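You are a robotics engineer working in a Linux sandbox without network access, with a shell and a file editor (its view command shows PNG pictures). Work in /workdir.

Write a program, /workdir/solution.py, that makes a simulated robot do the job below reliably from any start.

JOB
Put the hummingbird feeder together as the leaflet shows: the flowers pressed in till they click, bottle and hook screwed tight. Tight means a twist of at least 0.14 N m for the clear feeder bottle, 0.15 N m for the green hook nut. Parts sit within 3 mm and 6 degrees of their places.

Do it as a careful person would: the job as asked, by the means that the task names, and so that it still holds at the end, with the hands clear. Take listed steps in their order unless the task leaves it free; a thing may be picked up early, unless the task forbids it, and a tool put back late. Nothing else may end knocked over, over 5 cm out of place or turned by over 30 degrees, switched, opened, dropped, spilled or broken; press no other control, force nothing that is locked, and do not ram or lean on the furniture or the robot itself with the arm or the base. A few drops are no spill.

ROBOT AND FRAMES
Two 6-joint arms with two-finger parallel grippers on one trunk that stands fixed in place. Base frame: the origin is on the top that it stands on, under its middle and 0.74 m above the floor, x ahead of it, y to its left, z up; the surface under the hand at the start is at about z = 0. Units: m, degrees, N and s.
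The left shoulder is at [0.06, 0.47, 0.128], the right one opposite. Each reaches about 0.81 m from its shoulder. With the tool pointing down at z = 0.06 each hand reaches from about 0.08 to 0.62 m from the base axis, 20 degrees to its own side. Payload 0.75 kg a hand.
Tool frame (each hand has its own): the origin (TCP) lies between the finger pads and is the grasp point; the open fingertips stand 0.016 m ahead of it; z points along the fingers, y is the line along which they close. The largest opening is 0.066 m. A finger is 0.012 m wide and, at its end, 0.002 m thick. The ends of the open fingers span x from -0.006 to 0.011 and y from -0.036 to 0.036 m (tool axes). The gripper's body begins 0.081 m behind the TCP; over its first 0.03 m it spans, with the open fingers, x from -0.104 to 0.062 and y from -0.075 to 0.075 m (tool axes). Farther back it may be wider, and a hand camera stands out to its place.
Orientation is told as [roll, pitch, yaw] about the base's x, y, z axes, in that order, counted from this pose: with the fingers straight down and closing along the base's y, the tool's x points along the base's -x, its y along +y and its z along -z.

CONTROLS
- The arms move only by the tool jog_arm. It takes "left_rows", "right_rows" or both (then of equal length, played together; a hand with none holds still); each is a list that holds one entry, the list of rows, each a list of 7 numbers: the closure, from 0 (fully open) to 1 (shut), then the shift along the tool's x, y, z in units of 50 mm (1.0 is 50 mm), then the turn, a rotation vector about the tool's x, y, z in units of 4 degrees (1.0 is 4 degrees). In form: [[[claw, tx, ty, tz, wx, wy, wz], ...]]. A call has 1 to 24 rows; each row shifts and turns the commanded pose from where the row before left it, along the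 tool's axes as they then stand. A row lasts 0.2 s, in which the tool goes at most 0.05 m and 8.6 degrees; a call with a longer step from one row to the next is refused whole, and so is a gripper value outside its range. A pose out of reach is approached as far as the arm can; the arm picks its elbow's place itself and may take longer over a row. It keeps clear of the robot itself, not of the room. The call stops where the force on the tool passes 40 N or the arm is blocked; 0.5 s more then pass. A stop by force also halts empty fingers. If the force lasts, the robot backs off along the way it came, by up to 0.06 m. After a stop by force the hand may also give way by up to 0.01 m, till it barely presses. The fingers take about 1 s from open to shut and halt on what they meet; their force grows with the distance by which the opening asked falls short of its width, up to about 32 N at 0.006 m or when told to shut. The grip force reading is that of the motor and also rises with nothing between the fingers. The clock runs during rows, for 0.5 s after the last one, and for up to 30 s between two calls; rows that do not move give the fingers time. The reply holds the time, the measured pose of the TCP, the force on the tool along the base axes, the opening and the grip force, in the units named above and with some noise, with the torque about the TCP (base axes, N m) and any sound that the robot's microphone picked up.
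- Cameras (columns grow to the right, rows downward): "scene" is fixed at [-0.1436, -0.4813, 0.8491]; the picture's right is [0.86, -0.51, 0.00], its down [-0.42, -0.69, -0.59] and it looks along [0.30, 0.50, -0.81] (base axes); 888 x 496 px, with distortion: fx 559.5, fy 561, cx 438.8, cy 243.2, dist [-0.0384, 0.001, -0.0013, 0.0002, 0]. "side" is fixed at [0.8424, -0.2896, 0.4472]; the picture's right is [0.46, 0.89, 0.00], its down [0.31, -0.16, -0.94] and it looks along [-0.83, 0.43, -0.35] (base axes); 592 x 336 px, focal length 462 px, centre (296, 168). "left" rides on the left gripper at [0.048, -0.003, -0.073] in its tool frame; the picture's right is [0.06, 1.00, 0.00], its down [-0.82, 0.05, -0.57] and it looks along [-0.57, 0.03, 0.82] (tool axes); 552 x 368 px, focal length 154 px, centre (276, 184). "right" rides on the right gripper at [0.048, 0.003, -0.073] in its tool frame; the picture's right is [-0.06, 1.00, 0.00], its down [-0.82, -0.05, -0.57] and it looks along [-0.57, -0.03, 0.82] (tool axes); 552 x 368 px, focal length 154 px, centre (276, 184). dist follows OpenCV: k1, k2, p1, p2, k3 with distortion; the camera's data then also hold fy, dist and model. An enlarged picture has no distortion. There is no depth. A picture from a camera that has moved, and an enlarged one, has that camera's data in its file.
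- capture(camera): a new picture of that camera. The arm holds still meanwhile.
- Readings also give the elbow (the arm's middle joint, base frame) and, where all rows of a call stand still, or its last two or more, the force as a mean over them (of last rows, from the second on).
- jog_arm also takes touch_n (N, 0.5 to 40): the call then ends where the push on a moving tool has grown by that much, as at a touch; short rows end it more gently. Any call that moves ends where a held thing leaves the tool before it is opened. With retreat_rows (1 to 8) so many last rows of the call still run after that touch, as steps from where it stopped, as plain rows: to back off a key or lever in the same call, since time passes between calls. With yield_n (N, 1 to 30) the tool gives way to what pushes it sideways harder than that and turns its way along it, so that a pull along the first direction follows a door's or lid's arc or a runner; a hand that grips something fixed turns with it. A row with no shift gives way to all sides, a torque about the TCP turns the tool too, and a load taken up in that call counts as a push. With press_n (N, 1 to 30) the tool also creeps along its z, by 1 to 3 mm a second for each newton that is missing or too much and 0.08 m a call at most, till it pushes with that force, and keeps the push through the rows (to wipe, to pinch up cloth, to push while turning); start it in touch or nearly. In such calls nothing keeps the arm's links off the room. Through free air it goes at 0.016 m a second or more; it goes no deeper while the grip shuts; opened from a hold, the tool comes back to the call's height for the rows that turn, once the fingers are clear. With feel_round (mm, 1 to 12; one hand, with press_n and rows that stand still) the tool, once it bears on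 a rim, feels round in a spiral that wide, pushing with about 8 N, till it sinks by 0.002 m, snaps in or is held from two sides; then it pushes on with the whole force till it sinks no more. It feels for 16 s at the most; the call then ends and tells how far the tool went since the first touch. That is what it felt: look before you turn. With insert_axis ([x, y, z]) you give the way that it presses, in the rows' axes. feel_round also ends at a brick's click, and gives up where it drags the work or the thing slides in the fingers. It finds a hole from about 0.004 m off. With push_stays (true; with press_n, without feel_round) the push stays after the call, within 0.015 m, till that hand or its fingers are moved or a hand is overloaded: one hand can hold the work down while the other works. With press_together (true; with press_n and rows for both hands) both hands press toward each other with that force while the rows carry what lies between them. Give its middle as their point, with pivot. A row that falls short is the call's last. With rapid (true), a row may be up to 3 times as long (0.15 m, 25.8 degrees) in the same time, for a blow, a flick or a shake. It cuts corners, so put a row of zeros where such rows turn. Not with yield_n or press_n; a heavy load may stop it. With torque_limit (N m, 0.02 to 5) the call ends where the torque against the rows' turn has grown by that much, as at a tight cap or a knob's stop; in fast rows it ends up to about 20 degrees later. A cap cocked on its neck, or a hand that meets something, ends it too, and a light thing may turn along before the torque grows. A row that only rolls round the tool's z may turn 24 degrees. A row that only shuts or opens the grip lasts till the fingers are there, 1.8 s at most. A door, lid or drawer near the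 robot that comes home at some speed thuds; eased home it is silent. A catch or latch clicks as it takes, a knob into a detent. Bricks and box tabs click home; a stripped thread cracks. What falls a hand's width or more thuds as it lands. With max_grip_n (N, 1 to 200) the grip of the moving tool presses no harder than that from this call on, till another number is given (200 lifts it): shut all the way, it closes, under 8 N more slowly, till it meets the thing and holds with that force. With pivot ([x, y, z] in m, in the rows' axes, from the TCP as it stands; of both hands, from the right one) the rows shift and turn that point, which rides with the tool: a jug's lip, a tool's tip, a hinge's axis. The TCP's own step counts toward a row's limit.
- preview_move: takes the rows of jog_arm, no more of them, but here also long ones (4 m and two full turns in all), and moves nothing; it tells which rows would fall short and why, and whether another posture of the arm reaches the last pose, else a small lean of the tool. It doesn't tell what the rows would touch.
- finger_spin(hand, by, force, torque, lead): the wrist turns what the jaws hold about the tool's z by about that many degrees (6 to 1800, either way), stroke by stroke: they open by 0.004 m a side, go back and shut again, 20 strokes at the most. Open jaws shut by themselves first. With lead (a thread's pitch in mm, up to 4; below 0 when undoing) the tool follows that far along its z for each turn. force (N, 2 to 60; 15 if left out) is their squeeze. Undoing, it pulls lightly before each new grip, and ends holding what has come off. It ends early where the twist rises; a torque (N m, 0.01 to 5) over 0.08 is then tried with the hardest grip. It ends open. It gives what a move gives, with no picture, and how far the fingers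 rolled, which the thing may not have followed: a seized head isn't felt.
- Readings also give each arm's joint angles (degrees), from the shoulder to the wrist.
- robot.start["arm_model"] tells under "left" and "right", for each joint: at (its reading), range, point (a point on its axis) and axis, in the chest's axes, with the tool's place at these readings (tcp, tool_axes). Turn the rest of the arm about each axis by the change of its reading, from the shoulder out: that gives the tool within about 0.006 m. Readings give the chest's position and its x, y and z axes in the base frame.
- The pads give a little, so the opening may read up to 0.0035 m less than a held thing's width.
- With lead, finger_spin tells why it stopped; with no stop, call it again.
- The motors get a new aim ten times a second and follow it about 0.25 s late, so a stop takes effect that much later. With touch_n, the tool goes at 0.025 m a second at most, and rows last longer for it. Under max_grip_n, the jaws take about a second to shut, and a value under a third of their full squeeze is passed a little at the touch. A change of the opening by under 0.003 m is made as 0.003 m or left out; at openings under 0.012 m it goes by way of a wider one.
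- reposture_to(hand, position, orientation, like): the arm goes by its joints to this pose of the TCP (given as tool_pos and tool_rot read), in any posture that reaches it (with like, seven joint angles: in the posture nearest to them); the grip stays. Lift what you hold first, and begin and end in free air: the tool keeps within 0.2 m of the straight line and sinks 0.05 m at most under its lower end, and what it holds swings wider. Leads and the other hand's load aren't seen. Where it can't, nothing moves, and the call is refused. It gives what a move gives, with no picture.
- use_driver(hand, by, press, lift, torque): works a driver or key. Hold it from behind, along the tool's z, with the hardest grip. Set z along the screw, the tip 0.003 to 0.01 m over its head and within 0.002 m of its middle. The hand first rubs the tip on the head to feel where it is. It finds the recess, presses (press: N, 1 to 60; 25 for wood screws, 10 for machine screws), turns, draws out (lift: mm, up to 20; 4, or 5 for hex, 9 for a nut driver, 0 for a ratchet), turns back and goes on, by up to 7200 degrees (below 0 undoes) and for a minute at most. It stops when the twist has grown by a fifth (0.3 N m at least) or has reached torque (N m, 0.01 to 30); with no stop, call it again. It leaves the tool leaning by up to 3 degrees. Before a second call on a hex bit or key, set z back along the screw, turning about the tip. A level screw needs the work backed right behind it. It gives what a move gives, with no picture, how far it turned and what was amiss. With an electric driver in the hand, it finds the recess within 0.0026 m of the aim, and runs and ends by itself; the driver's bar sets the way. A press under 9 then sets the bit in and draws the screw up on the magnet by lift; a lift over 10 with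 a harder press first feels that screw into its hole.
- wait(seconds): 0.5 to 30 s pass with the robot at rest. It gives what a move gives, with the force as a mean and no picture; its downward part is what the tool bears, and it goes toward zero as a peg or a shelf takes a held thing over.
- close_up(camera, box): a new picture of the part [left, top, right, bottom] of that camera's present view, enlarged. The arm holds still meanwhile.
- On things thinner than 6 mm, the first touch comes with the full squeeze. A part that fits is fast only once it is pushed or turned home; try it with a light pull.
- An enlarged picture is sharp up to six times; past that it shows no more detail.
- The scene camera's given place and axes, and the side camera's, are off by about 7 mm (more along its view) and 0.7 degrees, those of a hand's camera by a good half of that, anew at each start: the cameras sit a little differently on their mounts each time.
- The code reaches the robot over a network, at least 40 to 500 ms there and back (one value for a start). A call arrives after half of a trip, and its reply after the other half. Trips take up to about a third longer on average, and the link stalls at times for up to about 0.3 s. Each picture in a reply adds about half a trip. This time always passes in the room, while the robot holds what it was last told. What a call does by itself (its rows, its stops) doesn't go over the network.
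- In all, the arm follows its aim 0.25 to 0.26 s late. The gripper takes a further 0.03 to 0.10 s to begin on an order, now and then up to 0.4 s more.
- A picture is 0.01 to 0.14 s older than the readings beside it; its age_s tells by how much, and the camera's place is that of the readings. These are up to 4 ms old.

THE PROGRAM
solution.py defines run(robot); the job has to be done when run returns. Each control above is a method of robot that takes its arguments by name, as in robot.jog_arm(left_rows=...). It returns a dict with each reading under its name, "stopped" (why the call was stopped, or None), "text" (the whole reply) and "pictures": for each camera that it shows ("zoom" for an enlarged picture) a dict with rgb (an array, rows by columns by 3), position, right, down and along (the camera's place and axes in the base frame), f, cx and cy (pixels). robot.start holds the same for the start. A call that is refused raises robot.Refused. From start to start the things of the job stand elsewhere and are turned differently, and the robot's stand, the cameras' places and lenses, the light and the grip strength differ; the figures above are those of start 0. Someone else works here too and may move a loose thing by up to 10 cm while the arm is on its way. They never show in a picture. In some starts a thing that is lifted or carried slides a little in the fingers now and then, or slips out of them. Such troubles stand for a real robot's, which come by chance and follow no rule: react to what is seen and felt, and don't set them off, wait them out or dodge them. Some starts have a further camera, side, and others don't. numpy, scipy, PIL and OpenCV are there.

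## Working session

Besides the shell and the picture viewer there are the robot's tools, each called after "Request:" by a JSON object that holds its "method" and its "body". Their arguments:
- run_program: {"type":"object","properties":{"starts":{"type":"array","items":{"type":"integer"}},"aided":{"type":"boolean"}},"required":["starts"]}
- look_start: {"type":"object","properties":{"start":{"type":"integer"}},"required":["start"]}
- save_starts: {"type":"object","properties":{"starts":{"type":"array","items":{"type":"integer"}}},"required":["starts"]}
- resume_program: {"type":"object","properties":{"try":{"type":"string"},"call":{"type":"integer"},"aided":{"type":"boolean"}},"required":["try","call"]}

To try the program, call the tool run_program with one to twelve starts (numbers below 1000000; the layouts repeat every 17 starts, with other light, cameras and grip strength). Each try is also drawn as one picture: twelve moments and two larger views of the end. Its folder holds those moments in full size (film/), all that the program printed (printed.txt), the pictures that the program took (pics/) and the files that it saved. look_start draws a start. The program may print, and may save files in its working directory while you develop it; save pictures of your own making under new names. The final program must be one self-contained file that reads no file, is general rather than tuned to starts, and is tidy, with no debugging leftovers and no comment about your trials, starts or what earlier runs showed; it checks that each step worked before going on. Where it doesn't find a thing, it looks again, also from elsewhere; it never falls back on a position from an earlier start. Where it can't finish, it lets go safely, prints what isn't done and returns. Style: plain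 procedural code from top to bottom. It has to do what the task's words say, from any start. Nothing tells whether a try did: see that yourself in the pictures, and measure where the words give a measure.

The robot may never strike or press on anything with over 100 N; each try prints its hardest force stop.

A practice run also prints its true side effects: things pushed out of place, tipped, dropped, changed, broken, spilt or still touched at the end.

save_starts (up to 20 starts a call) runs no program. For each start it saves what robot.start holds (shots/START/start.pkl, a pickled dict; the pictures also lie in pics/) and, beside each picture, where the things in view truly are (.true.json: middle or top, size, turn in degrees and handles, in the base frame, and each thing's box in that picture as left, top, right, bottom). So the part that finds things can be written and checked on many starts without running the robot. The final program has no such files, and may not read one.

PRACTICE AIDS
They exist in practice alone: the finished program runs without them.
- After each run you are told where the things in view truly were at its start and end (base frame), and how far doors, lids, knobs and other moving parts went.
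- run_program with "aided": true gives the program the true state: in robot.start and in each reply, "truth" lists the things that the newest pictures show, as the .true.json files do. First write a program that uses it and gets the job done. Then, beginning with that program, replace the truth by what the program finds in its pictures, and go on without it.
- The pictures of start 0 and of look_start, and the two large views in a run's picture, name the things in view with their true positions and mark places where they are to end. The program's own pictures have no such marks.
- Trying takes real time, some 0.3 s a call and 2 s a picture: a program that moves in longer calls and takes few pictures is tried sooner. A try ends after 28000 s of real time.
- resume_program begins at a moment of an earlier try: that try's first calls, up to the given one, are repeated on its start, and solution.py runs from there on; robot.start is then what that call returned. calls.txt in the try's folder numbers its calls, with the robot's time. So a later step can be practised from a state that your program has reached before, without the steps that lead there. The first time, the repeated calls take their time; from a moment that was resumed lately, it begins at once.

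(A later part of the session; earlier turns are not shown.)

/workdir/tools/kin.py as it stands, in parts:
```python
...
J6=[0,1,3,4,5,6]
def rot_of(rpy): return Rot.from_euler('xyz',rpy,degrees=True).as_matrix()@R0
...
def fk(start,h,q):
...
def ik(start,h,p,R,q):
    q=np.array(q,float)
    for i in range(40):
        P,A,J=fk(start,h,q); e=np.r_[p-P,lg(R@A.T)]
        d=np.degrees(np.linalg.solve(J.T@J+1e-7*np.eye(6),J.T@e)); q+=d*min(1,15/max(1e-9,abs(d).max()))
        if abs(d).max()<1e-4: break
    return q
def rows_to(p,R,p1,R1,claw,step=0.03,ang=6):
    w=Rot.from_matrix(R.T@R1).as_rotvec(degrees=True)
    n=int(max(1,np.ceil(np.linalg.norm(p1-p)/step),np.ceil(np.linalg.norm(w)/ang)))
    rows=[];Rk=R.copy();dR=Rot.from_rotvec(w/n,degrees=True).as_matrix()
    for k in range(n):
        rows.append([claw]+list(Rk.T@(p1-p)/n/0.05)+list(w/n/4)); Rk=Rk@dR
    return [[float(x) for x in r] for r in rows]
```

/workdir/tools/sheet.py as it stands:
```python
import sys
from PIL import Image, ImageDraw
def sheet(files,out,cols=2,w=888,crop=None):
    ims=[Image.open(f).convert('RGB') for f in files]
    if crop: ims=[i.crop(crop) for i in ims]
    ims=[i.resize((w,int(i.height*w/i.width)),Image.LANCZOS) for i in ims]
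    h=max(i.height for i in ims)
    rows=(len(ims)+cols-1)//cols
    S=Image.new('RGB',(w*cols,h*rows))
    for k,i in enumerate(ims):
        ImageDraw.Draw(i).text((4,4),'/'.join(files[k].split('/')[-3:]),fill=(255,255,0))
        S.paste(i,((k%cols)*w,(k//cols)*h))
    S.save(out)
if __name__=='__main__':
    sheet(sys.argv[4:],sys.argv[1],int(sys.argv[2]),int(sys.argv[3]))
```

```bash
cd /workdir; cat > tools/an1.py <<'EOF'
import sys; sys.path.insert(0,'tools')
from kin import *
np.set_printoptions(precision=2,suppress=True,linewidth=200)
for st in (0,7,9):
    s,LOG=pickle.load(open(f'runs/005_start{st}/log.pkl','rb'))
    print('=====',st)
    D={}
    for h,tag,cmd,r in LOG:
        q=np.array(r[h+'_joint angles'])[J6]
        P,A,J=fk(s,h,q)
        qm=ik(s,h,np.array(r[h+'_tool_pos']),rot_of(r[h+'_tool_rot']),q)
        qc=ik(s,h,*cmd,q)
        tau=J.T@np.r_[r[h+'_ft_force'],r[h+'_moment']]
        D.setdefault(tag,[]).append((qc,qm,tau))
        if tag in('press','up',''): print(tag,cmd[0]*1000,np.array(r[h+'_tool_pos'])*1000,r[h+'_tool_rot'],r[h+'_ft_force'],r[h+'_moment'],'u',qc-qm,'tau',tau,r['stopped'], 'fkerr',(P-r[h+'_tool_pos'])*1000 if tag=='' else '')
    for j in range(6):
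        a=np.array(D[f'j{j}'])
        print('j',j,'cmd',a[:,0,j]-a[-1,0,j]); print('     u',a[:,0,j]-a[:,1,j]); print('   tau',a[:,2,j])
EOF
python3 tools/an1.py
```

```text
===== 0
 [ 200. -100.  250.] [ 199.3 -105.   249.1] [-1.0, 0.2, 0.2] [-1.4, -2.9, -1.1] [-0.11, -0.02, -0.02] u [ 0.08  0.31 -0.59  0.17 -0.73  0.3 ] tau [ 0.09  0.13  0.96 -0.01  0.73  0.02] None fkerr [ 0.3  -0.31  0.58]
 [ 200. -100.  140.] [ 201.2 -102.1  143.5] [-0.3, -0.1, 0.0] [0.9, 1.0, 1.9] [-0.09, 0.03, 0.01] u [ 0.17  0.29  0.3   0.21 -0.83  0.12] tau [-0.18 -0.63 -0.8  -0.1  -0.15 -0.01] None fkerr [-0.34  0.11 -0.03]
 [ 250. -300.  140.] [ 248.8 -299.2  139.2] [-0.5, 0.4, -0.1] [0.7, 1.8, -0.1] [0.05, 0.04, 0.0] u [-0.39 -0.41  0.2   0.11 -0.43 -0.52] tau [ 0.22  0.04 -0.48  0.23 -0.35 -0.  ] None fkerr [-0.17  0.27  0.01]
 [ 270. -300.   40.] [ 268.3 -300.3   44. ] [-0.1, -0.1, -0.1] [0.4, 1.2, 1.7] [-0.06, 0.09, 0.02] u [-0.28  0.83  0.03  0.18 -0.84 -0.5 ] tau [ 0.2  -0.44 -0.7   0.1  -0.11 -0.02] None fkerr [-0.23 -0.09  0.24]
press [ 270. -300.   32.] [ 268.4 -300.7   35.8] [-0.1, -0.1, 0.0] [0.1, 0.2, 1.4] [-0.07, 0.06, -0.01] u [-0.2   0.85 -0.05  0.19 -0.79 -0.32] tau [ 0.01 -0.3  -0.31  0.01  0.05  0.01] None fkerr 
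press [ 270. -300.   24.] [ 268.6 -300.7   27.6] [-0.1, -0.1, 0.0] [1.0, 0.8, 1.3] [-0.02, 0.06, -0.02] u [-0.18  0.81 -0.06  0.19 -0.74 -0.31] tau [-0.02 -0.42 -0.74  0.03 -0.2   0.02] None fkerr 
press [ 270. -300.   16.] [ 268.8 -300.7   19.5] [-0.1, -0.1, -0.1] [0.0, 0.7, 2.2] [-0.08, 0.03, -0.01] u [-0.15  0.79 -0.05  0.2  -0.72 -0.39] tau [ 0.14 -0.57 -0.58  0.05 -0.01  0.01] None fkerr 
press [ 270. -300.    8.] [ 268.9 -300.8   14.5] [-0.1, -0.2, -0.1] [-5.0, -4.3, 22.2] [-0.21, 0.14, 0.01] u [-0.17  1.33  0.07  0.29 -1.3  -0.48] tau [-0.04 -4.98 -1.7  -0.09  1.56 -0.01] None fkerr 
press [ 270. -300.    0.] [ 268.9 -299.6   14.9] [0.2, -0.2, -0.1] [-1.0, -0.8, -0.3] [0.06, -0.08, -0.02] u [-0.19  2.73  0.57 -0.04 -3.02 -0.27] tau [-0.02  0.13  0.49  0.01  0.16  0.02] stopped in row 2 (right hand): the force on the tool passed its limit at 60 N (the readings are from after the stop); the commanded pose is now the measured one fkerr 
up [ 270. -300.  100.] [ 266.4 -301.3  107.9] [-0.6, 0.4, 0.1] [0.2, 1.1, -2.0] [0.09, -0.01, 0.0] u [-0.43  0.94  0.73  0.23 -2.36 -0.42] tau [ 0.19  0.45  0.2   0.19 -0.24 -0.  ] None fkerr 
j 0 cmd [ 0.8  1.6  1.2  0.8  0.4 -0.  -0.4 -0.8 -1.6 -1.2 -0.8 -0.4 -0.   0.4  0.8  0. ]
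     u [ 0.07  0.04 -0.37 -0.36 -0.37 -0.36 -0.33 -0.38 -0.23  0.11  0.05 -0.01 -0.03  0.3   0.06 -0.36]
   tau [ 0.01  0.1   0.09  0.04  0.39 -0.12 -0.03  0.24 -0.2  -0.1  -0.06  0.27 -0.02 -0.37 -0.04 -0.02]
j 1 cmd [ 1.2  2.4  1.8  1.2  0.6 -0.  -0.6 -1.2 -2.4 -1.8 -1.2 -0.6  0.   0.6  1.2  0. ]
     u [ 0.16  0.21 -0.46 -1.04 -1.28 -1.1  -1.1  -1.07 -1.16 -0.57  0.06  0.45  0.16  0.41  0.27 -0.91]
   tau [ 0.13  0.35  0.29  0.03  0.47  0.3   0.1   0.09  0.04 -0.05 -0.26 -0.37 -0.01 -0.47 -0.12  0.42]
j 2 cmd [ 1.2  2.4  1.8  1.2  0.6  0.  -0.6 -1.2 -2.4 -1.8 -1.2 -0.6 -0.   0.6  1.2  0. ]
     u [ 0.49  0.24 -0.4  -0.43 -0.43 -0.2  -0.19 -0.38 -0.24  0.31  0.24  0.56  0.39  0.51  0.32 -0.33]
   tau [-1.28 -1.1  -0.17  0.41  0.67  0.46  0.8   0.54  0.36  0.41 -0.65 -0.58 -0.75 -0.67 -0.9   0.54]
j 3 cmd [ 2.  4.  3.  2.  1. -0. -1. -2. -4. -3. -2. -1.  0.  1.  2.  0.]
     u [ 0.52  0.61 -0.09 -0.2  -0.22 -0.11 -0.09 -0.2  -0.27  0.33  0.57  0.23  0.54  0.32  0.53 -0.12]
   tau [ 0.13 -0.27 -0.04 -0.02 -0.13  0.16 -0.07 -0.04 -0.01 -0.16  0.   -0.13 -0.02 -0.14  0.03 -0.12]
j 4 cmd [ 2.  4.  3.  2.  1. -0. -1. -2. -4. -3. -2. -1.  0.  1.  2.  0.]
     u [-0.15 -0.26 -0.64 -0.86 -0.53 -1.03 -0.96 -1.03 -0.89 -0.2  -0.24 -0.23 -0.32 -0.31 -0.27 -0.98]
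   tau [-0.44 -0.28 -0.25 -0.01 -0.16  0.38  0.34  0.12 -0.16 -0.33 -0.27 -0.07 -0.18 -0.03 -0.27  0.05]
j 5 cmd [ 2.  4.  3.  2.  1.  0. -1. -2. -4. -3. -2. -1. -0.  1.  2.  0.]
     u [ 0.41  0.35 -0.35 -0.71 -0.03 -0.27 -0.16 -0.34 -0.33  0.24  0.31  0.15  0.14  0.04  0.37 -0.46]
   tau [ 0.   -0.03  0.01  0.07  0.01  0.01 -0.01  0.04  0.03  0.02  0.01 -0.   -0.02 -0.02  0.    0.03]
===== 7
 [ 200. -100.  250.] [ 199.  -101.2  254.7] [-0.2, 0.1, 0.5] [-0.2, -0.3, 1.7] [-0.08, 0.03, 0.02] u [-0.06  0.03  0.86 -0.02 -1.12  0.43] tau [ 0.05 -0.63 -0.36  0.02  0.16 -0.02] None fkerr [ 0.32 -0.53 -0.49]
 [ 200. -100.  140.] [ 198.5 -100.8  144.8] [-0.2, 0.1, 0.2] [0.5, 0.2, 1.4] [-0.07, 0.04, -0.01] u [-0.15  0.31  0.52 -0.02 -1.06  0.05] tau [-0.17 -0.47 -0.43 -0.06  0.01  0.01] None fkerr [ 0.38 -0.15 -0.64]
 [ 250. -300.  140.] [ 250.8 -300.7  140.9] [-0.2, 0.5, 0.1] [2.3, 2.0, 0.2] [0.01, -0.04, 0.0] u [ 0.38 -0.31  0.46 -0.19 -0.65  0.54] tau [-0.01 -0.05 -0.98 -0.02 -0.64 -0.  ] None fkerr [-0.08  0.03  0.08]
 [ 270. -300.   40.] [ 268.5 -298.2   45.6] [0.2, 0.0, 0.2] [0.0, 1.2, 1.2] [-0.08, 0.06, 0.01] u [-0.38  0.86  0.38 -0.2  -1.11 -0.06] tau [ 0.26 -0.29 -0.48  0.12 -0.05 -0.01] None fkerr [ 0.1  -0.31  0.11]
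press [ 270. -300.   32.] [ 268.5 -298.9   37.2] [0.2, 0.0, 0.2] [0.6, 2.0, 0.8] [-0.09, 0.07, 0.0] u [-0.27  0.91  0.23 -0.2  -1.01  0.06] tau [ 0.31 -0.26 -0.75  0.16 -0.23  0.  ] None fkerr 
press [ 270. -300.   24.] [ 268.3 -299.5   29.1] [0.2, 0.0, 0.2] [0.5, 0.7, 2.5] [-0.1, 0.1, 0.01] u [-0.2   1.01  0.08 -0.21 -0.97  0.15] tau [ 0.07 -0.62 -0.75  0.02 -0.03 -0.01] None fkerr 
press [ 270. -300.   16.] [ 268.4 -299.7   21.5] [0.3, 0.0, 0.2] [-0.3, -0.1, 1.6] [-0.07, 0.07, 0.01] u [-0.09  1.15  0.03 -0.32 -0.99  0.33] tau [ 0.04 -0.3  -0.13  0.    0.16 -0.01] None fkerr 
press [ 270. -300.    8.] [ 268.1 -300.3   15.8] [0.2, 0.0, 0.2] [-2.4, -1.6, 17.3] [-0.14, 0.08, 0.02] u [-0.09  1.61  0.07 -0.22 -1.55  0.27] tau [ 0.09 -4.18 -2.33 -0.01  0.72 -0.02] None fkerr 
press [ 270. -300.    0.] [ 267.9 -299.1   16.1] [0.4, -0.1, 0.2] [-1.0, -0.8, -0.1] [0.06, -0.09, -0.05] u [-0.25  3.02  0.53 -0.35 -3.22  0.2 ] tau [-0.05  0.06  0.44  0.03  0.15  0.05] stopped in row 3 (right hand): the force on the tool passed its limit at 48 N (the readings are from after the stop); the commanded pose is now the measured one fkerr 
up [ 270. -300.  100.] [ 265.  -301.8  109.5] [-0.2, 0.7, 0.3] [-0.1, -0.3, -1.9] [0.1, -0.09, -0.02] u [-0.16  1.35  0.66 -0.31 -2.69  0.26] tau [-0.06  0.38  0.47 -0.01 -0.08  0.02] None fkerr 
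j 0 cmd [ 0.8  1.6  1.2  0.8  0.4 -0.  -0.4 -0.8 -1.6 -1.2 -0.8 -0.4 -0.   0.4  0.8  0. ]
     u [-0.07 -0.11 -0.26 -0.2  -0.05 -0.2  -0.3  -0.24 -0.08  0.22  0.29  0.02 -0.06  0.07 -0.04 -0.33]
   tau [ 0.03 -0.1   0.18 -0.03  0.26  0.06  0.18 -0.45  0.31  0.27  0.03 -0.04  0.17 -0.13 -0.34  0.04]
j 1 cmd [ 1.2  2.4  1.8  1.2  0.6 -0.  -0.6 -1.2 -2.4 -1.8 -1.2 -0.6  0.   0.6  1.2  0. ]
     u [ 0.52  0.53 -0.11 -0.69 -1.07 -1.1  -0.9  -0.9  -1.22 -0.55  0.04  0.56  0.47  0.36  0.32 -0.84]
   tau [-0.25 -0.1   0.3   0.31  0.58  0.15  0.1  -0.11  0.54 -0.04  0.09 -0.05 -0.14  0.15  0.09  0.5 ]
j 2 cmd [ 1.2  2.4  1.8  1.2  0.6  0.  -0.6 -1.2 -2.4 -1.8 -1.2 -0.6 -0.   0.6  1.2  0. ]
     u [ 0.37  0.53 -0.1  -0.32 -0.45 -0.7  -0.45 -0.5  -0.26  0.29  0.54  0.27  0.12  0.54  0.44 -0.55]
   tau [-1.2  -0.77 -0.36  0.34  0.6   0.32  0.56  0.9   0.78 -0.94 -0.79 -1.42 -1.07 -0.6  -0.93  0.66]
j 3 cmd [ 2.  4.  3.  2.  1. -0. -1. -2. -4. -3. -2. -1. -0.  1.  2.  0.]
     u [ 0.42  0.58 -0.44 -0.14 -0.02 -0.05 -0.06 -0.08 -0.18  0.32  0.34  0.19  0.31  0.29  0.41 -0.29]
   tau [-0.12 -0.06  0.04 -0.02 -0.08 -0.12 -0.07  0.22 -0.14 -0.01  0.03 -0.17  0.09 -0.1   0.07  0.13]
j 4 cmd [ 2.  4.  3.  2.  1. -0. -1. -2. -4. -3. -2. -1.  0.  1.  2.  0.]
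     u [-0.66 -0.37 -1.27 -1.34 -0.97 -1.2  -1.02 -0.88 -1.3  -0.2  -0.33 -0.4  -0.28 -0.39 -0.55 -1.02]
   tau [-0.14 -0.45  0.01  0.25 -0.21  0.03 -0.12 -0.12  0.1  -0.46 -0.01 -0.03 -0.41 -0.31 -0.04  0.19]
j 5 cmd [ 2.  4.  3.  2.  1.  0. -1. -2. -4. -3. -2. -1. -0.  1.  2.  0.]
     u [ 0.44  0.33 -0.09 -0.24 -0.49 -0.27 -0.25 -0.46 -0.38  0.15  0.19  0.22  0.17  0.04 -0.03  0.02]
   tau [ 0.   -0.01 -0.01 -0.01  0.03  0.02  0.02  0.02 -0.01 -0.   -0.03 -0.    0.02 -0.02 -0.01  0.01]
===== 9
 [ 200. -100.  250.] [ 198.5 -103.6  250.4] [-0.8, 0.4, 0.5] [-1.0, -2.8, -1.3] [-0.11, 0.07, 0.03] u [ 0.02  0.15 -0.13 -0.08 -0.91  0.52] tau [ 0.01  0.27  1.01  0.02  0.72 -0.03] None fkerr [ 0.42  0.23 -0.02]
 [ 200. -100.  140.] [ 198.3 -101.7  145.4] [-0.1, 0.1, 0.5] [-0.3, 0.6, 1.0] [-0.04, 0.06, 0.03] u [-0.11  0.57  0.3  -0.06 -0.99  0.4 ] tau [ 0.22 -0.33 -0.36  0.13 -0.03 -0.03] None fkerr [-0.07  0.34 -0.07]
 [ 250. -300.  140.] [ 250.  -298.4  140.2] [-0.3, 0.3, 0.2] [1.9, 1.9, -0.4] [0.05, -0.1, -0.01] u [-0.29 -0.48  0.47  0.02 -0.41 -0.09] tau [ 0.02  0.03 -0.78  0.   -0.64  0.01] None fkerr [-0.29  0.41  0.43]
 [ 270. -300.   40.] [ 267.9 -298.4   45.5] [0.1, 0.0, 0.2] [0.1, 0.5, 0.9] [-0.04, 0.02, -0.02] u [-0.49  0.91  0.3  -0.1  -1.15 -0.23] tau [ 0.07 -0.23 -0.32  0.05 -0.04  0.02] None fkerr [ 0.04  0.06 -0.09]
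press [ 270. -300.   32.] [ 268.5 -298.4   36.8] [0.1, 0.0, 0.2] [-0.6, -0.5, 1.8] [-0.08, 0.01, -0.01] u [-0.41  0.76  0.3  -0.1  -1.   -0.14] tau [-0.01 -0.36 -0.05 -0.04  0.21  0.01] None fkerr 
press [ 270. -300.   24.] [ 268.7 -298.4   28.4] [0.1, 0.1, 0.2] [0.9, 0.4, 1.5] [-0.09, 0.07, 0.01] u [-0.33  0.66  0.33 -0.19 -1.01 -0.01] tau [-0.06 -0.39 -0.6  -0.06 -0.08 -0.01] None fkerr 
press [ 270. -300.   16.] [ 269.1 -298.5   20.5] [0.1, 0.0, 0.2] [0.5, 0.5, 1.1] [-0.06, 0.06, 0.02] u [-0.31  0.71  0.31 -0.11 -0.96 -0.04] tau [ 0.04 -0.29 -0.44 -0.01 -0.06 -0.02] None fkerr 
press [ 270. -300.    8.] [ 269.1 -298.1   16.7] [0.2, 0.0, 0.2] [-6.4, -6.0, 27.6] [-0.17, 0.45, 0.03] u [-0.32  1.41  0.57 -0.22 -1.85  0.04] tau [-0.13 -6.02 -1.8   0.01  2.2  -0.03] None fkerr 
press [ 270. -300.    0.] [ 268.8 -299.7   16.9] [0.1, 0.2, 0.3] [-0.3, -0.5, 0.6] [-0.05, 0.02, 0.03] u [-0.06  2.87  0.94 -0.28 -3.91  0.44] tau [-0.02 -0.05  0.15 -0.07  0.16 -0.03] stopped in row 2 (right hand): the force on the tool passed its limit at 65 N (the readings are from after the stop); the commanded pose is now the measured one fkerr 
up [ 270. -300.  100.] [ 268.  -301.   111.1] [-0.4, 0.7, 0.2] [0.0, -0.3, -1.9] [0.06, -0.05, 0.02] u [-0.01  0.88  1.47 -0.14 -3.14  0.25] tau [-0.04  0.44  0.5  -0.04 -0.04 -0.02] None fkerr 
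j 0 cmd [ 0.8  1.6  1.2  0.8  0.4  0.  -0.4 -0.8 -1.6 -1.2 -0.8 -0.4 -0.   0.4  0.8  0. ]
     u [ 0.1   0.19 -0.25 -0.04 -0.14 -0.21 -0.21 -0.15 -0.17  0.18  0.12  0.14  0.12  0.18  0.23 -0.21]
   tau [-0.06  0.11  0.01  0.16  0.21 -0.    0.18  0.01  0.08  0.15 -0.2  -0.35  0.04 -0.07 -0.15  0.02]
j 1 cmd [ 1.2  2.4  1.8  1.2  0.6 -0.  -0.6 -1.2 -2.4 -1.8 -1.2 -0.6  0.   0.6  1.2  0. ]
     u [ 0.43  0.36 -0.21 -0.81 -1.24 -1.14 -1.25 -1.   -0.88 -0.27  0.24  0.31  0.34  0.37  0.38 -0.84]
   tau [-0.02  0.02  0.2   0.25  0.38  0.33  0.5   0.37  0.05 -0.16 -0.23 -0.43 -0.39 -0.03 -0.34  0.58]
j 2 cmd [ 1.2  2.4  1.8  1.2  0.6  0.  -0.6 -1.2 -2.4 -1.8 -1.2 -0.6 -0.   0.6  1.2  0. ]
     u [ 0.2   0.28 -0.14 -0.27 -0.35 -0.34 -0.36 -0.45 -0.58  0.03  0.33  0.63  0.67  0.63  0.72 -0.34]
   tau [-1.09 -1.09  0.75  0.43  0.58  0.85  0.42  0.21  0.72 -0.05 -0.73 -1.01 -0.7  -0.82 -1.2   0.5 ]
j 3 cmd [ 2.  4.  3.  2.  1.  0. -1. -2. -4. -3. -2. -1. -0.  1.  2.  0.]
     u [ 0.13  0.32 -0.06 -0.27 -0.1  -0.34 -0.13 -0.31 -0.21  0.1   0.12  0.23  0.31  0.33  0.21 -0.25]
   tau [ 0.07 -0.05  0.01  0.1   0.05  0.    0.08 -0.06  0.04 -0.1   0.07 -0.04  0.06 -0.02  0.09 -0.07]
j 4 cmd [ 2.  4.  3.  2.  1.  0. -1. -2. -4. -3. -2. -1.  0.  1.  2.  0.]
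     u [-0.42 -0.24 -0.65 -1.01 -0.87 -0.55 -0.85 -1.1  -1.1  -0.6  -0.25 -0.31 -0.34 -0.43 -0.43 -0.83]
   tau [-0.28 -0.23  0.12  0.31  0.05 -0.26  0.1   0.22  0.16  0.06 -0.12 -0.14 -0.11 -0.1  -0.1   0.1 ]
j 5 cmd [ 2.  4.  3.  2.  1.  0. -1. -2. -4. -3. -2. -1. -0.  1.  2.  0.]
     u [ 0.43  0.53 -0.16 -0.27 -0.19 -0.2   0.06 -0.14 -0.26  0.33  0.34  0.45  0.46  0.37  0.4  -0.24]
   tau [ 0.   -0.01 -0.03 -0.01  0.01 -0.    0.02  0.02 -0.01 -0.02 -0.   -0.   -0.01 -0.04 -0.02  0.02]
```

```bash
cd /workdir
cat tools/kin.py - > solution.py <<'EOF'
def run(robot):
    s=robot.start; LOG=[]
    cmd={h:(np.array(s[h+'_tool_pos']),rot_of([0,0,0])) for h in('left','right')}
    last={}
    def go(h,p,R,claw=0,tag='',still=0,**kw):
        rows=rows_to(*cmd[h],np.array(p),R,claw)+[[claw,0,0,0,0,0,0]]*still
        for i in range(0,len(rows),24):
            r=robot.jog_arm(**{h+'_rows':[rows[i:i+24]]},**kw)
        if r['stopped']: print(r['stopped'])
        cmd[h]=(np.array(p),R); last.update(r); return r
    def snap(cam,P,rad,tag,h):
        p=robot.capture(camera=cam)['pictures'][cam] if cam==h else s['pictures'][cam]
        d=np.array(P)-p['position']; z=d@p['along']
        u=p['cx']+p['f']*(d@p['right'])/z; v=p['cy']+p['f']*(d@p['down'])/z; k=rad*p['f']/z
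        H,W=p['rgb'].shape[:2]
        r=robot.close_up(camera=cam,box=[int(max(0,u-k)),int(max(0,v-k)),int(min(W,u+k)),int(min(H,v+k))])
        LOG.append(dict(tag=tag,hand=h,wide=p,zoom=r['pictures']['zoom'],read={k:v for k,v in last.items() if k not in('pictures','truth')}))
    T={}
    for t in s['truth']: T.setdefault(t['name'].split()[-1],[]).append(np.array(t['centre']))
    h='right'
    go('left',[0.2,0.3,0.3],rot_of([0,0,0]))
    for yaw in (-15,75,165):
        go(h,[0.3,-0.15,0.17],rot_of([0,0,yaw]),claw=0.5 if yaw!=75 else 0)
        snap('side',[0.3,-0.15,0.26],0.14,'grip',h)
        if yaw==75: go(h,[0.3,-0.15,0.17],rot_of([0,0,yaw]),claw=1,still=3);snap('side',[0.3,-0.15,0.19],0.05,'tips',h)
        if yaw==-15: snap('side',[0.3,-0.15,0.19],0.05,'tips',h)
    go(h,[0.2,-0.1,0.2],rot_of([0,0,0]))
    d=T['dish'][0]
    for yaw,z in((0,0.1),(45,0.1),(90,0.1),(150,0.1),(90,0.1),(0,0.1),(-60,0.1),(-90,0.08),(0,0.08),(0,0.15),(0,0.22)):
        go(h,[d[0],d[1],z],rot_of([0,0,yaw])); snap(h,d,0.08,'dish',h)
    d=T['nut'][0]
    for yaw,z in((0,0.09),(90,0.09)):
        go(h,[d[0],d[1],z],rot_of([0,0,yaw])); snap(h,d,0.04,'nut',h)
    d=T['flower'][2]
    go(h,[d[0],d[1],0.12],rot_of([0,0,0])); snap(h,d,0.03,'flower',h)
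    go(h,[d[0],d[1],0.06],rot_of([0,0,0])); snap(h,d,0.03,'flower',h)
    go(h,[d[0],d[1],0.22],rot_of([0,0,0]))
    d=T['bottle'][0]
    for yaw,z in((0,0.22),(-90,0.2)):
        go(h,[d[0],d[1],z],rot_of([0,0,yaw])); snap(h,d+[0,0,0.04],0.05,'bottle',h)
    go(h,[0.25,-0.3,0.3],rot_of([0,0,0]))
    h='left'
    d=T['roof'][0]
    for yaw,z in((0,0.14),(-90,0.09)):
        go(h,[d[0],d[1],z],rot_of([0,0,yaw])); snap(h,d,0.08,'roof',h)
    d=T['ring'][0]
    for yaw,z in((0,0.14),(0,0.08)):
        go(h,[d[0],d[1],z],rot_of([0,0,yaw])); snap(h,d,0.1,'ring',h)
    d=T['dish'][0]
    go(h,[0.15,0.1,0.15],rot_of([0,0,0]))
    for yaw,z in((0,0.1),(-45,0.1),(-90,0.1),(-150,0.1),(-90,0.1),(0,0.1),(60,0.1),(0,0.22)):
        go(h,[d[0],d[1],z],rot_of([0,0,yaw])); snap(h,d,0.08,'dish',h)
    go(h,[0.2,0.3,0.3],rot_of([0,0,0]))
    for n,rad in(('dish',.07),('ring',.09),('roof',.07),('nut',.035),('flower',.03),('bottle',.09)):
        for cam in('side','scene'): snap(cam,T[n][0],rad,n,h)
    pickle.dump((s,LOG),open('log.pkl','wb'))
EOF
```

```text
(no output)
```

Request:
{"method": "run_program", "body": {"starts": [0], "aided": true}}

```text
start 0: the program ran to its end; ended at 170 s after 115 calls; force stops 0; side effects: none; picture: runs/006_start0/film.png
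truly, at the start (base frame, m): red feeder dish middle [0.17, 0.014, 0.02], turned -99.0 degrees; green perch ring middle [0.043, 0.22, 0.006], turned -77.0 degrees; red feeder roof middle [0.229, 0.209, 0.017], turned -92.0 degrees; yellow feeder flower middle [0.016, -0.122, 0.019], turned -85.0 degrees; yellow feeder flower middle [0.021, -0.182, 0.019], turned -85.0 degrees; yellow feeder flower middle [0.075, -0.117, 0.019], turned -85.0 degrees; yellow feeder flower middle [0.08, -0.177, 0.019], turned -85.0 degrees; clear feeder bottle middle [0.057, -0.248, 0.086], turned -85.0 degrees; green hook nut middle [0.15, -0.093, 0.026], turned -113.0 degrees; leaflet middle [0.449, 0.256, 0.133], turned -80.0 degrees; drying board middle [0.051, -0.183, 0.009], turned -85.0 degrees
truly, at the end (base frame, m): red feeder dish middle [0.17, 0.014, 0.02], turned -99.0 degrees; green perch ring middle [0.043, 0.22, 0.006], turned -77.0 degrees; red feeder roof middle [0.229, 0.209, 0.017], turned -92.0 degrees; yellow feeder flower middle [0.016, -0.122, 0.019], turned -85.0 degrees; yellow feeder flower middle [0.021, -0.182, 0.019], turned -85.0 degrees; yellow feeder flower middle [0.075, -0.117, 0.019], turned -85.0 degrees; yellow feeder flower middle [0.08, -0.177, 0.019], turned -85.0 degrees; clear feeder bottle middle [0.057, -0.248, 0.086], turned -85.0 degrees; green hook nut middle [0.15, -0.093, 0.026], turned -113.0 degrees; leaflet middle [0.449, 0.256, 0.133], turned -80.0 degrees; drying board middle [0.051, -0.183, 0.009], turned -85.0 degrees
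```

```bash
cd /workdir; cat runs/006_start0/printed.txt; cat > tools/dump.py <<'EOF'
import pickle,sys,os,numpy as np
from PIL import Image
s,LOG=pickle.load(open(sys.argv[1],'rb')); os.makedirs('pics/d',exist_ok=True)
for i,e in enumerate(LOG):
    Image.fromarray(e['zoom']['rgb']).save(f'pics/d/{i:02d}z.png'); Image.fromarray(e['wide']['rgb']).save(f'pics/d/{i:02d}w.png')
    print(i,e['tag'],e['hand'],e['read'][e['hand']+'_tool_pos'],e['read'][e['hand']+'_tool_rot'],e['zoom']['f'],end=' | ')
EOF
python3 tools/dump.py runs/006_start0/log.pkl; python3 tools/sheet.py pics/a.png 2 888 pics/d/0[0-4]z.png
```

```text
0 grip right [0.3003, -0.1515, 0.174] [-0.2, 0.0, -14.8] 692.4 | 1 tips right [0.3003, -0.1515, 0.174] [-0.2, 0.0, -14.8] 2040.7 | 2 grip right [0.2998, -0.1518, 0.1722] [0.1, 0.3, 74.6] 692.4 | 3 tips right [0.2997, -0.1519, 0.1717] [0.2, 0.4, 74.9] 2040.7 | 4 grip right [0.2998, -0.1516, 0.1703] [0.5, -0.2, 165.0] 692.4 | 5 dish right [0.1697, 0.0084, 0.0981] [-1.4, 0.2, 0.2] 346.8 | 6 dish right [0.1704, 0.0107, 0.098] [-0.5, 0.7, 45.0] 348.9 | 7 dish right [0.1702, 0.0107, 0.0976] [0.2, 0.9, 89.9] 353.3 | 8 dish right [0.1699, 0.0105, 0.0974] [0.9, 0.5, 149.6] 348.9 | 9 dish right [0.1697, 0.0106, 0.0972] [0.1, 1.0, 90.4] 353.3 | 10 dish right [0.1697, 0.0113, 0.0975] [-0.9, 0.1, 0.4] 346.8 | 11 dish right [0.1694, 0.0112, 0.0972] [-0.6, -0.8, -59.6] 340.6 | 12 dish right [0.1703, 0.0124, 0.0828] [0.0, -0.6, -89.5] 314.2 | 13 dish right [0.1702, 0.0119, 0.0794] [-0.6, 0.0, 0.0] 310.8 | 14 dish right [0.1689, 0.0111, 0.1336] [-2.5, 0.5, 0.2] 418.2 | 15 dish right [0.1679, 0.0118, 0.2171] [-0.9, 0.1, 0.3] 574.5 | 16 nut right [0.1496, -0.0951, 0.0844] [-1.8, 0.2, 0.1] 618.2 | 17 nut right [0.1493, -0.096, 0.0845] [0.2, 1.5, 89.8] 631.9 | 18 flower right [0.0774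, -0.1178, 0.1156] [-1.3, -0.1, 0.4] 1015.6 | 19 flower right [0.0767, -0.1187, 0.0645] [-0.6, -0.2, 0.4] 748.3 | 20 bottle right [0.0582, -0.2464, 0.2224] [-0.3, -0.2, -0.1] 605.0 | 21 bottle right [0.0593, -0.2494, 0.2041] [0.0, -0.8, -84.8] 546.9 | 22 roof left [0.2285, 0.2125, 0.1498] [0.2, 0.2, -0.4] 451.4 | 23 roof left [0.2287, 0.211, 0.0998] [0.1, 0.1, -89.8] 360.0 | 24 ring left [0.0431, 0.2262, 0.1403] [1.6, -0.1, -0.4] 362.3 | 25 ring left [0.0423, 0.2222, 0.0891] [-0.1, -0.1, -0.2] 285.8 | 26 dish left [0.168, 0.0214, 0.1034] [0.8, 0.1, -0.2] 360.0 | 27 dish left [0.1683, 0.0187, 0.1035] [0.6, 0.7, -44.9] 364.6 | 28 dish left [0.1678, 0.0184, 0.1035] [-0.2, 0.9, -89.9] 366.9 | 29 dish left [0.1678, 0.018, 0.1034] [-0.8, 0.3, -149.7] 360.0 | 30 dish left [0.1673, 0.0176, 0.1026] [-0.2, 0.8, -90.9] 364.6 | 31 dish left [0.1678, 0.0179, 0.1023] [0.9, 0.1, -0.7] 360.0 | 32 dish left [0.1678, 0.0172, 0.1025] [0.5, -0.6, 59.2] 353.3 | 33 dish left [0.1674, 0.0163, 0.2166] [1.4, 0.4, -0.1] 580.3 | 34 dish left [0.2012, 0.2994, 0.306] [0.1, 0.2, -0.1] 2014.2 | 35 dish left [0.2012, 0.2994, 0.306] [0.1, 0.2, -0.1] 3628.3 | 36 ring left [0.2012, 0.2994, 0.306] [0.1, 0.2, -0.1] 1938.6 | 37 ring left [0.2012, 0.2994, 0.306] [0.1, 0.2, -0.1] 3029.2 | 38 roof left [0.2012, 0.2994, 0.306] [0.1, 0.2, -0.1] 2124.5 | 39 roof left [0.2012, 0.2994, 0.306] [0.1, 0.2, -0.1] 4043.9 | 40 nut left [0.2012, 0.2994, 0.306] [0.1, 0.2, -0.1] 3877.2 | 41 nut left [0.2012, 0.2994, 0.306] [0.1, 0.2, -0.1] 6812.5 | 42 flower left [0.2012, 0.2994, 0.306] [0.1, 0.2, -0.1] 5169.7 | 43 flower left [0.2012, 0.2994, 0.306] [0.1, 0.2, -0.1] 7496.9 | 44 bottle left [0.2012, 0.2994, 0.306] [0.1, 0.2, -0.1] 1491.2 | 45 bottle left [0.2012, 0.2994, 0.306] [0.1, 0.2, -0.1] 2192.1 | 
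```

View /workdir/pics/a.png

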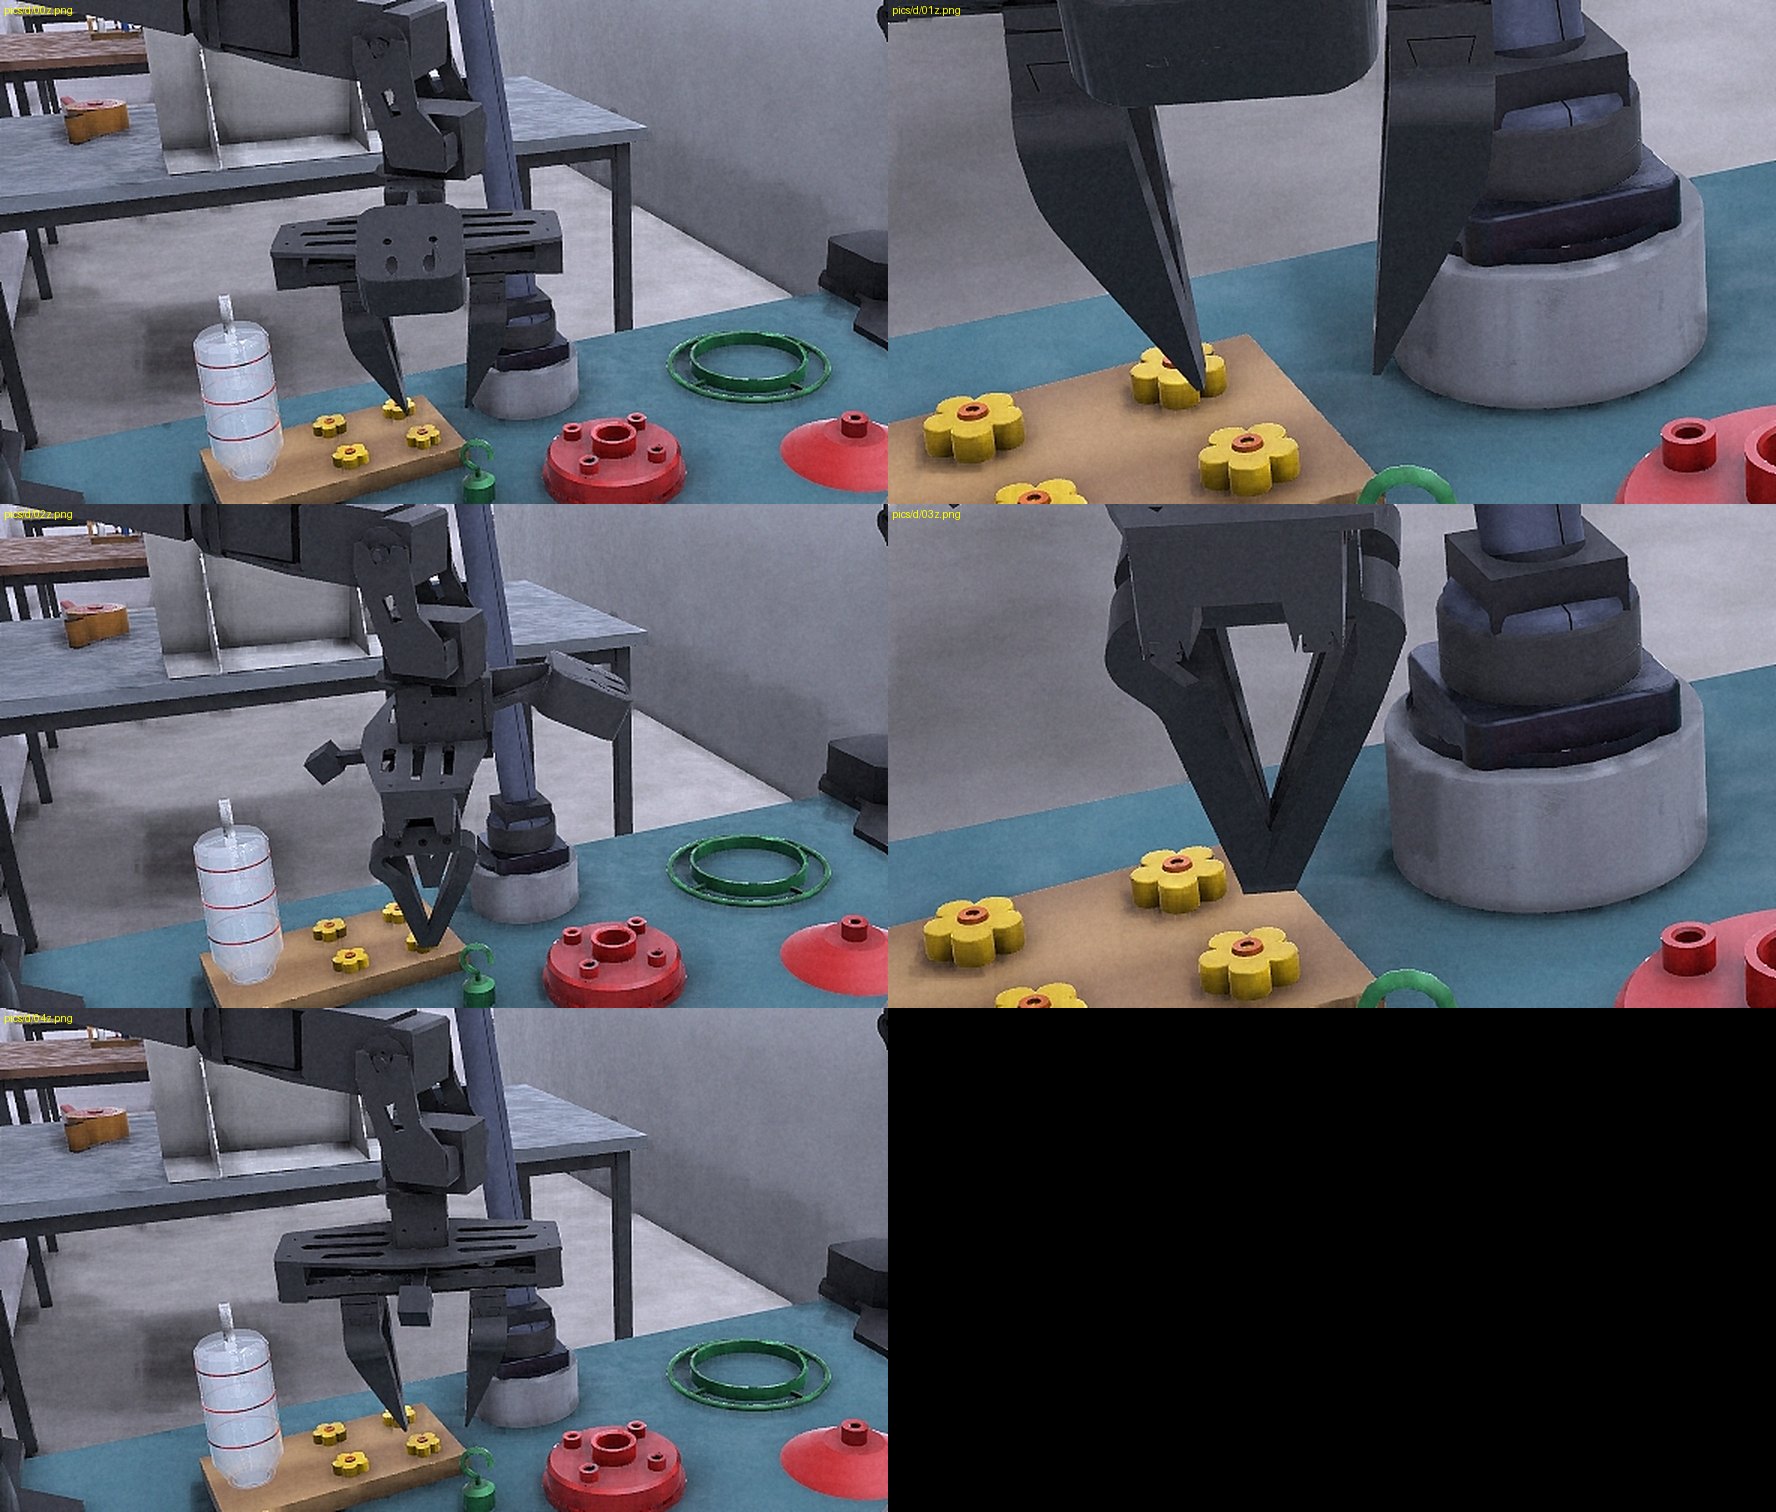

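```bash
cd /workdir
python3 tools/sheet.py pics/a.png 3 592 pics/d/{05,12,15,16,17,18,19,20,21,22,23,25}z.png; python3 tools/sheet.py pics/b.png 3 592 pics/d/{34,35,36,37,38,39,40,41,42,43,44,45}z.png
```

```text
(no output)
```

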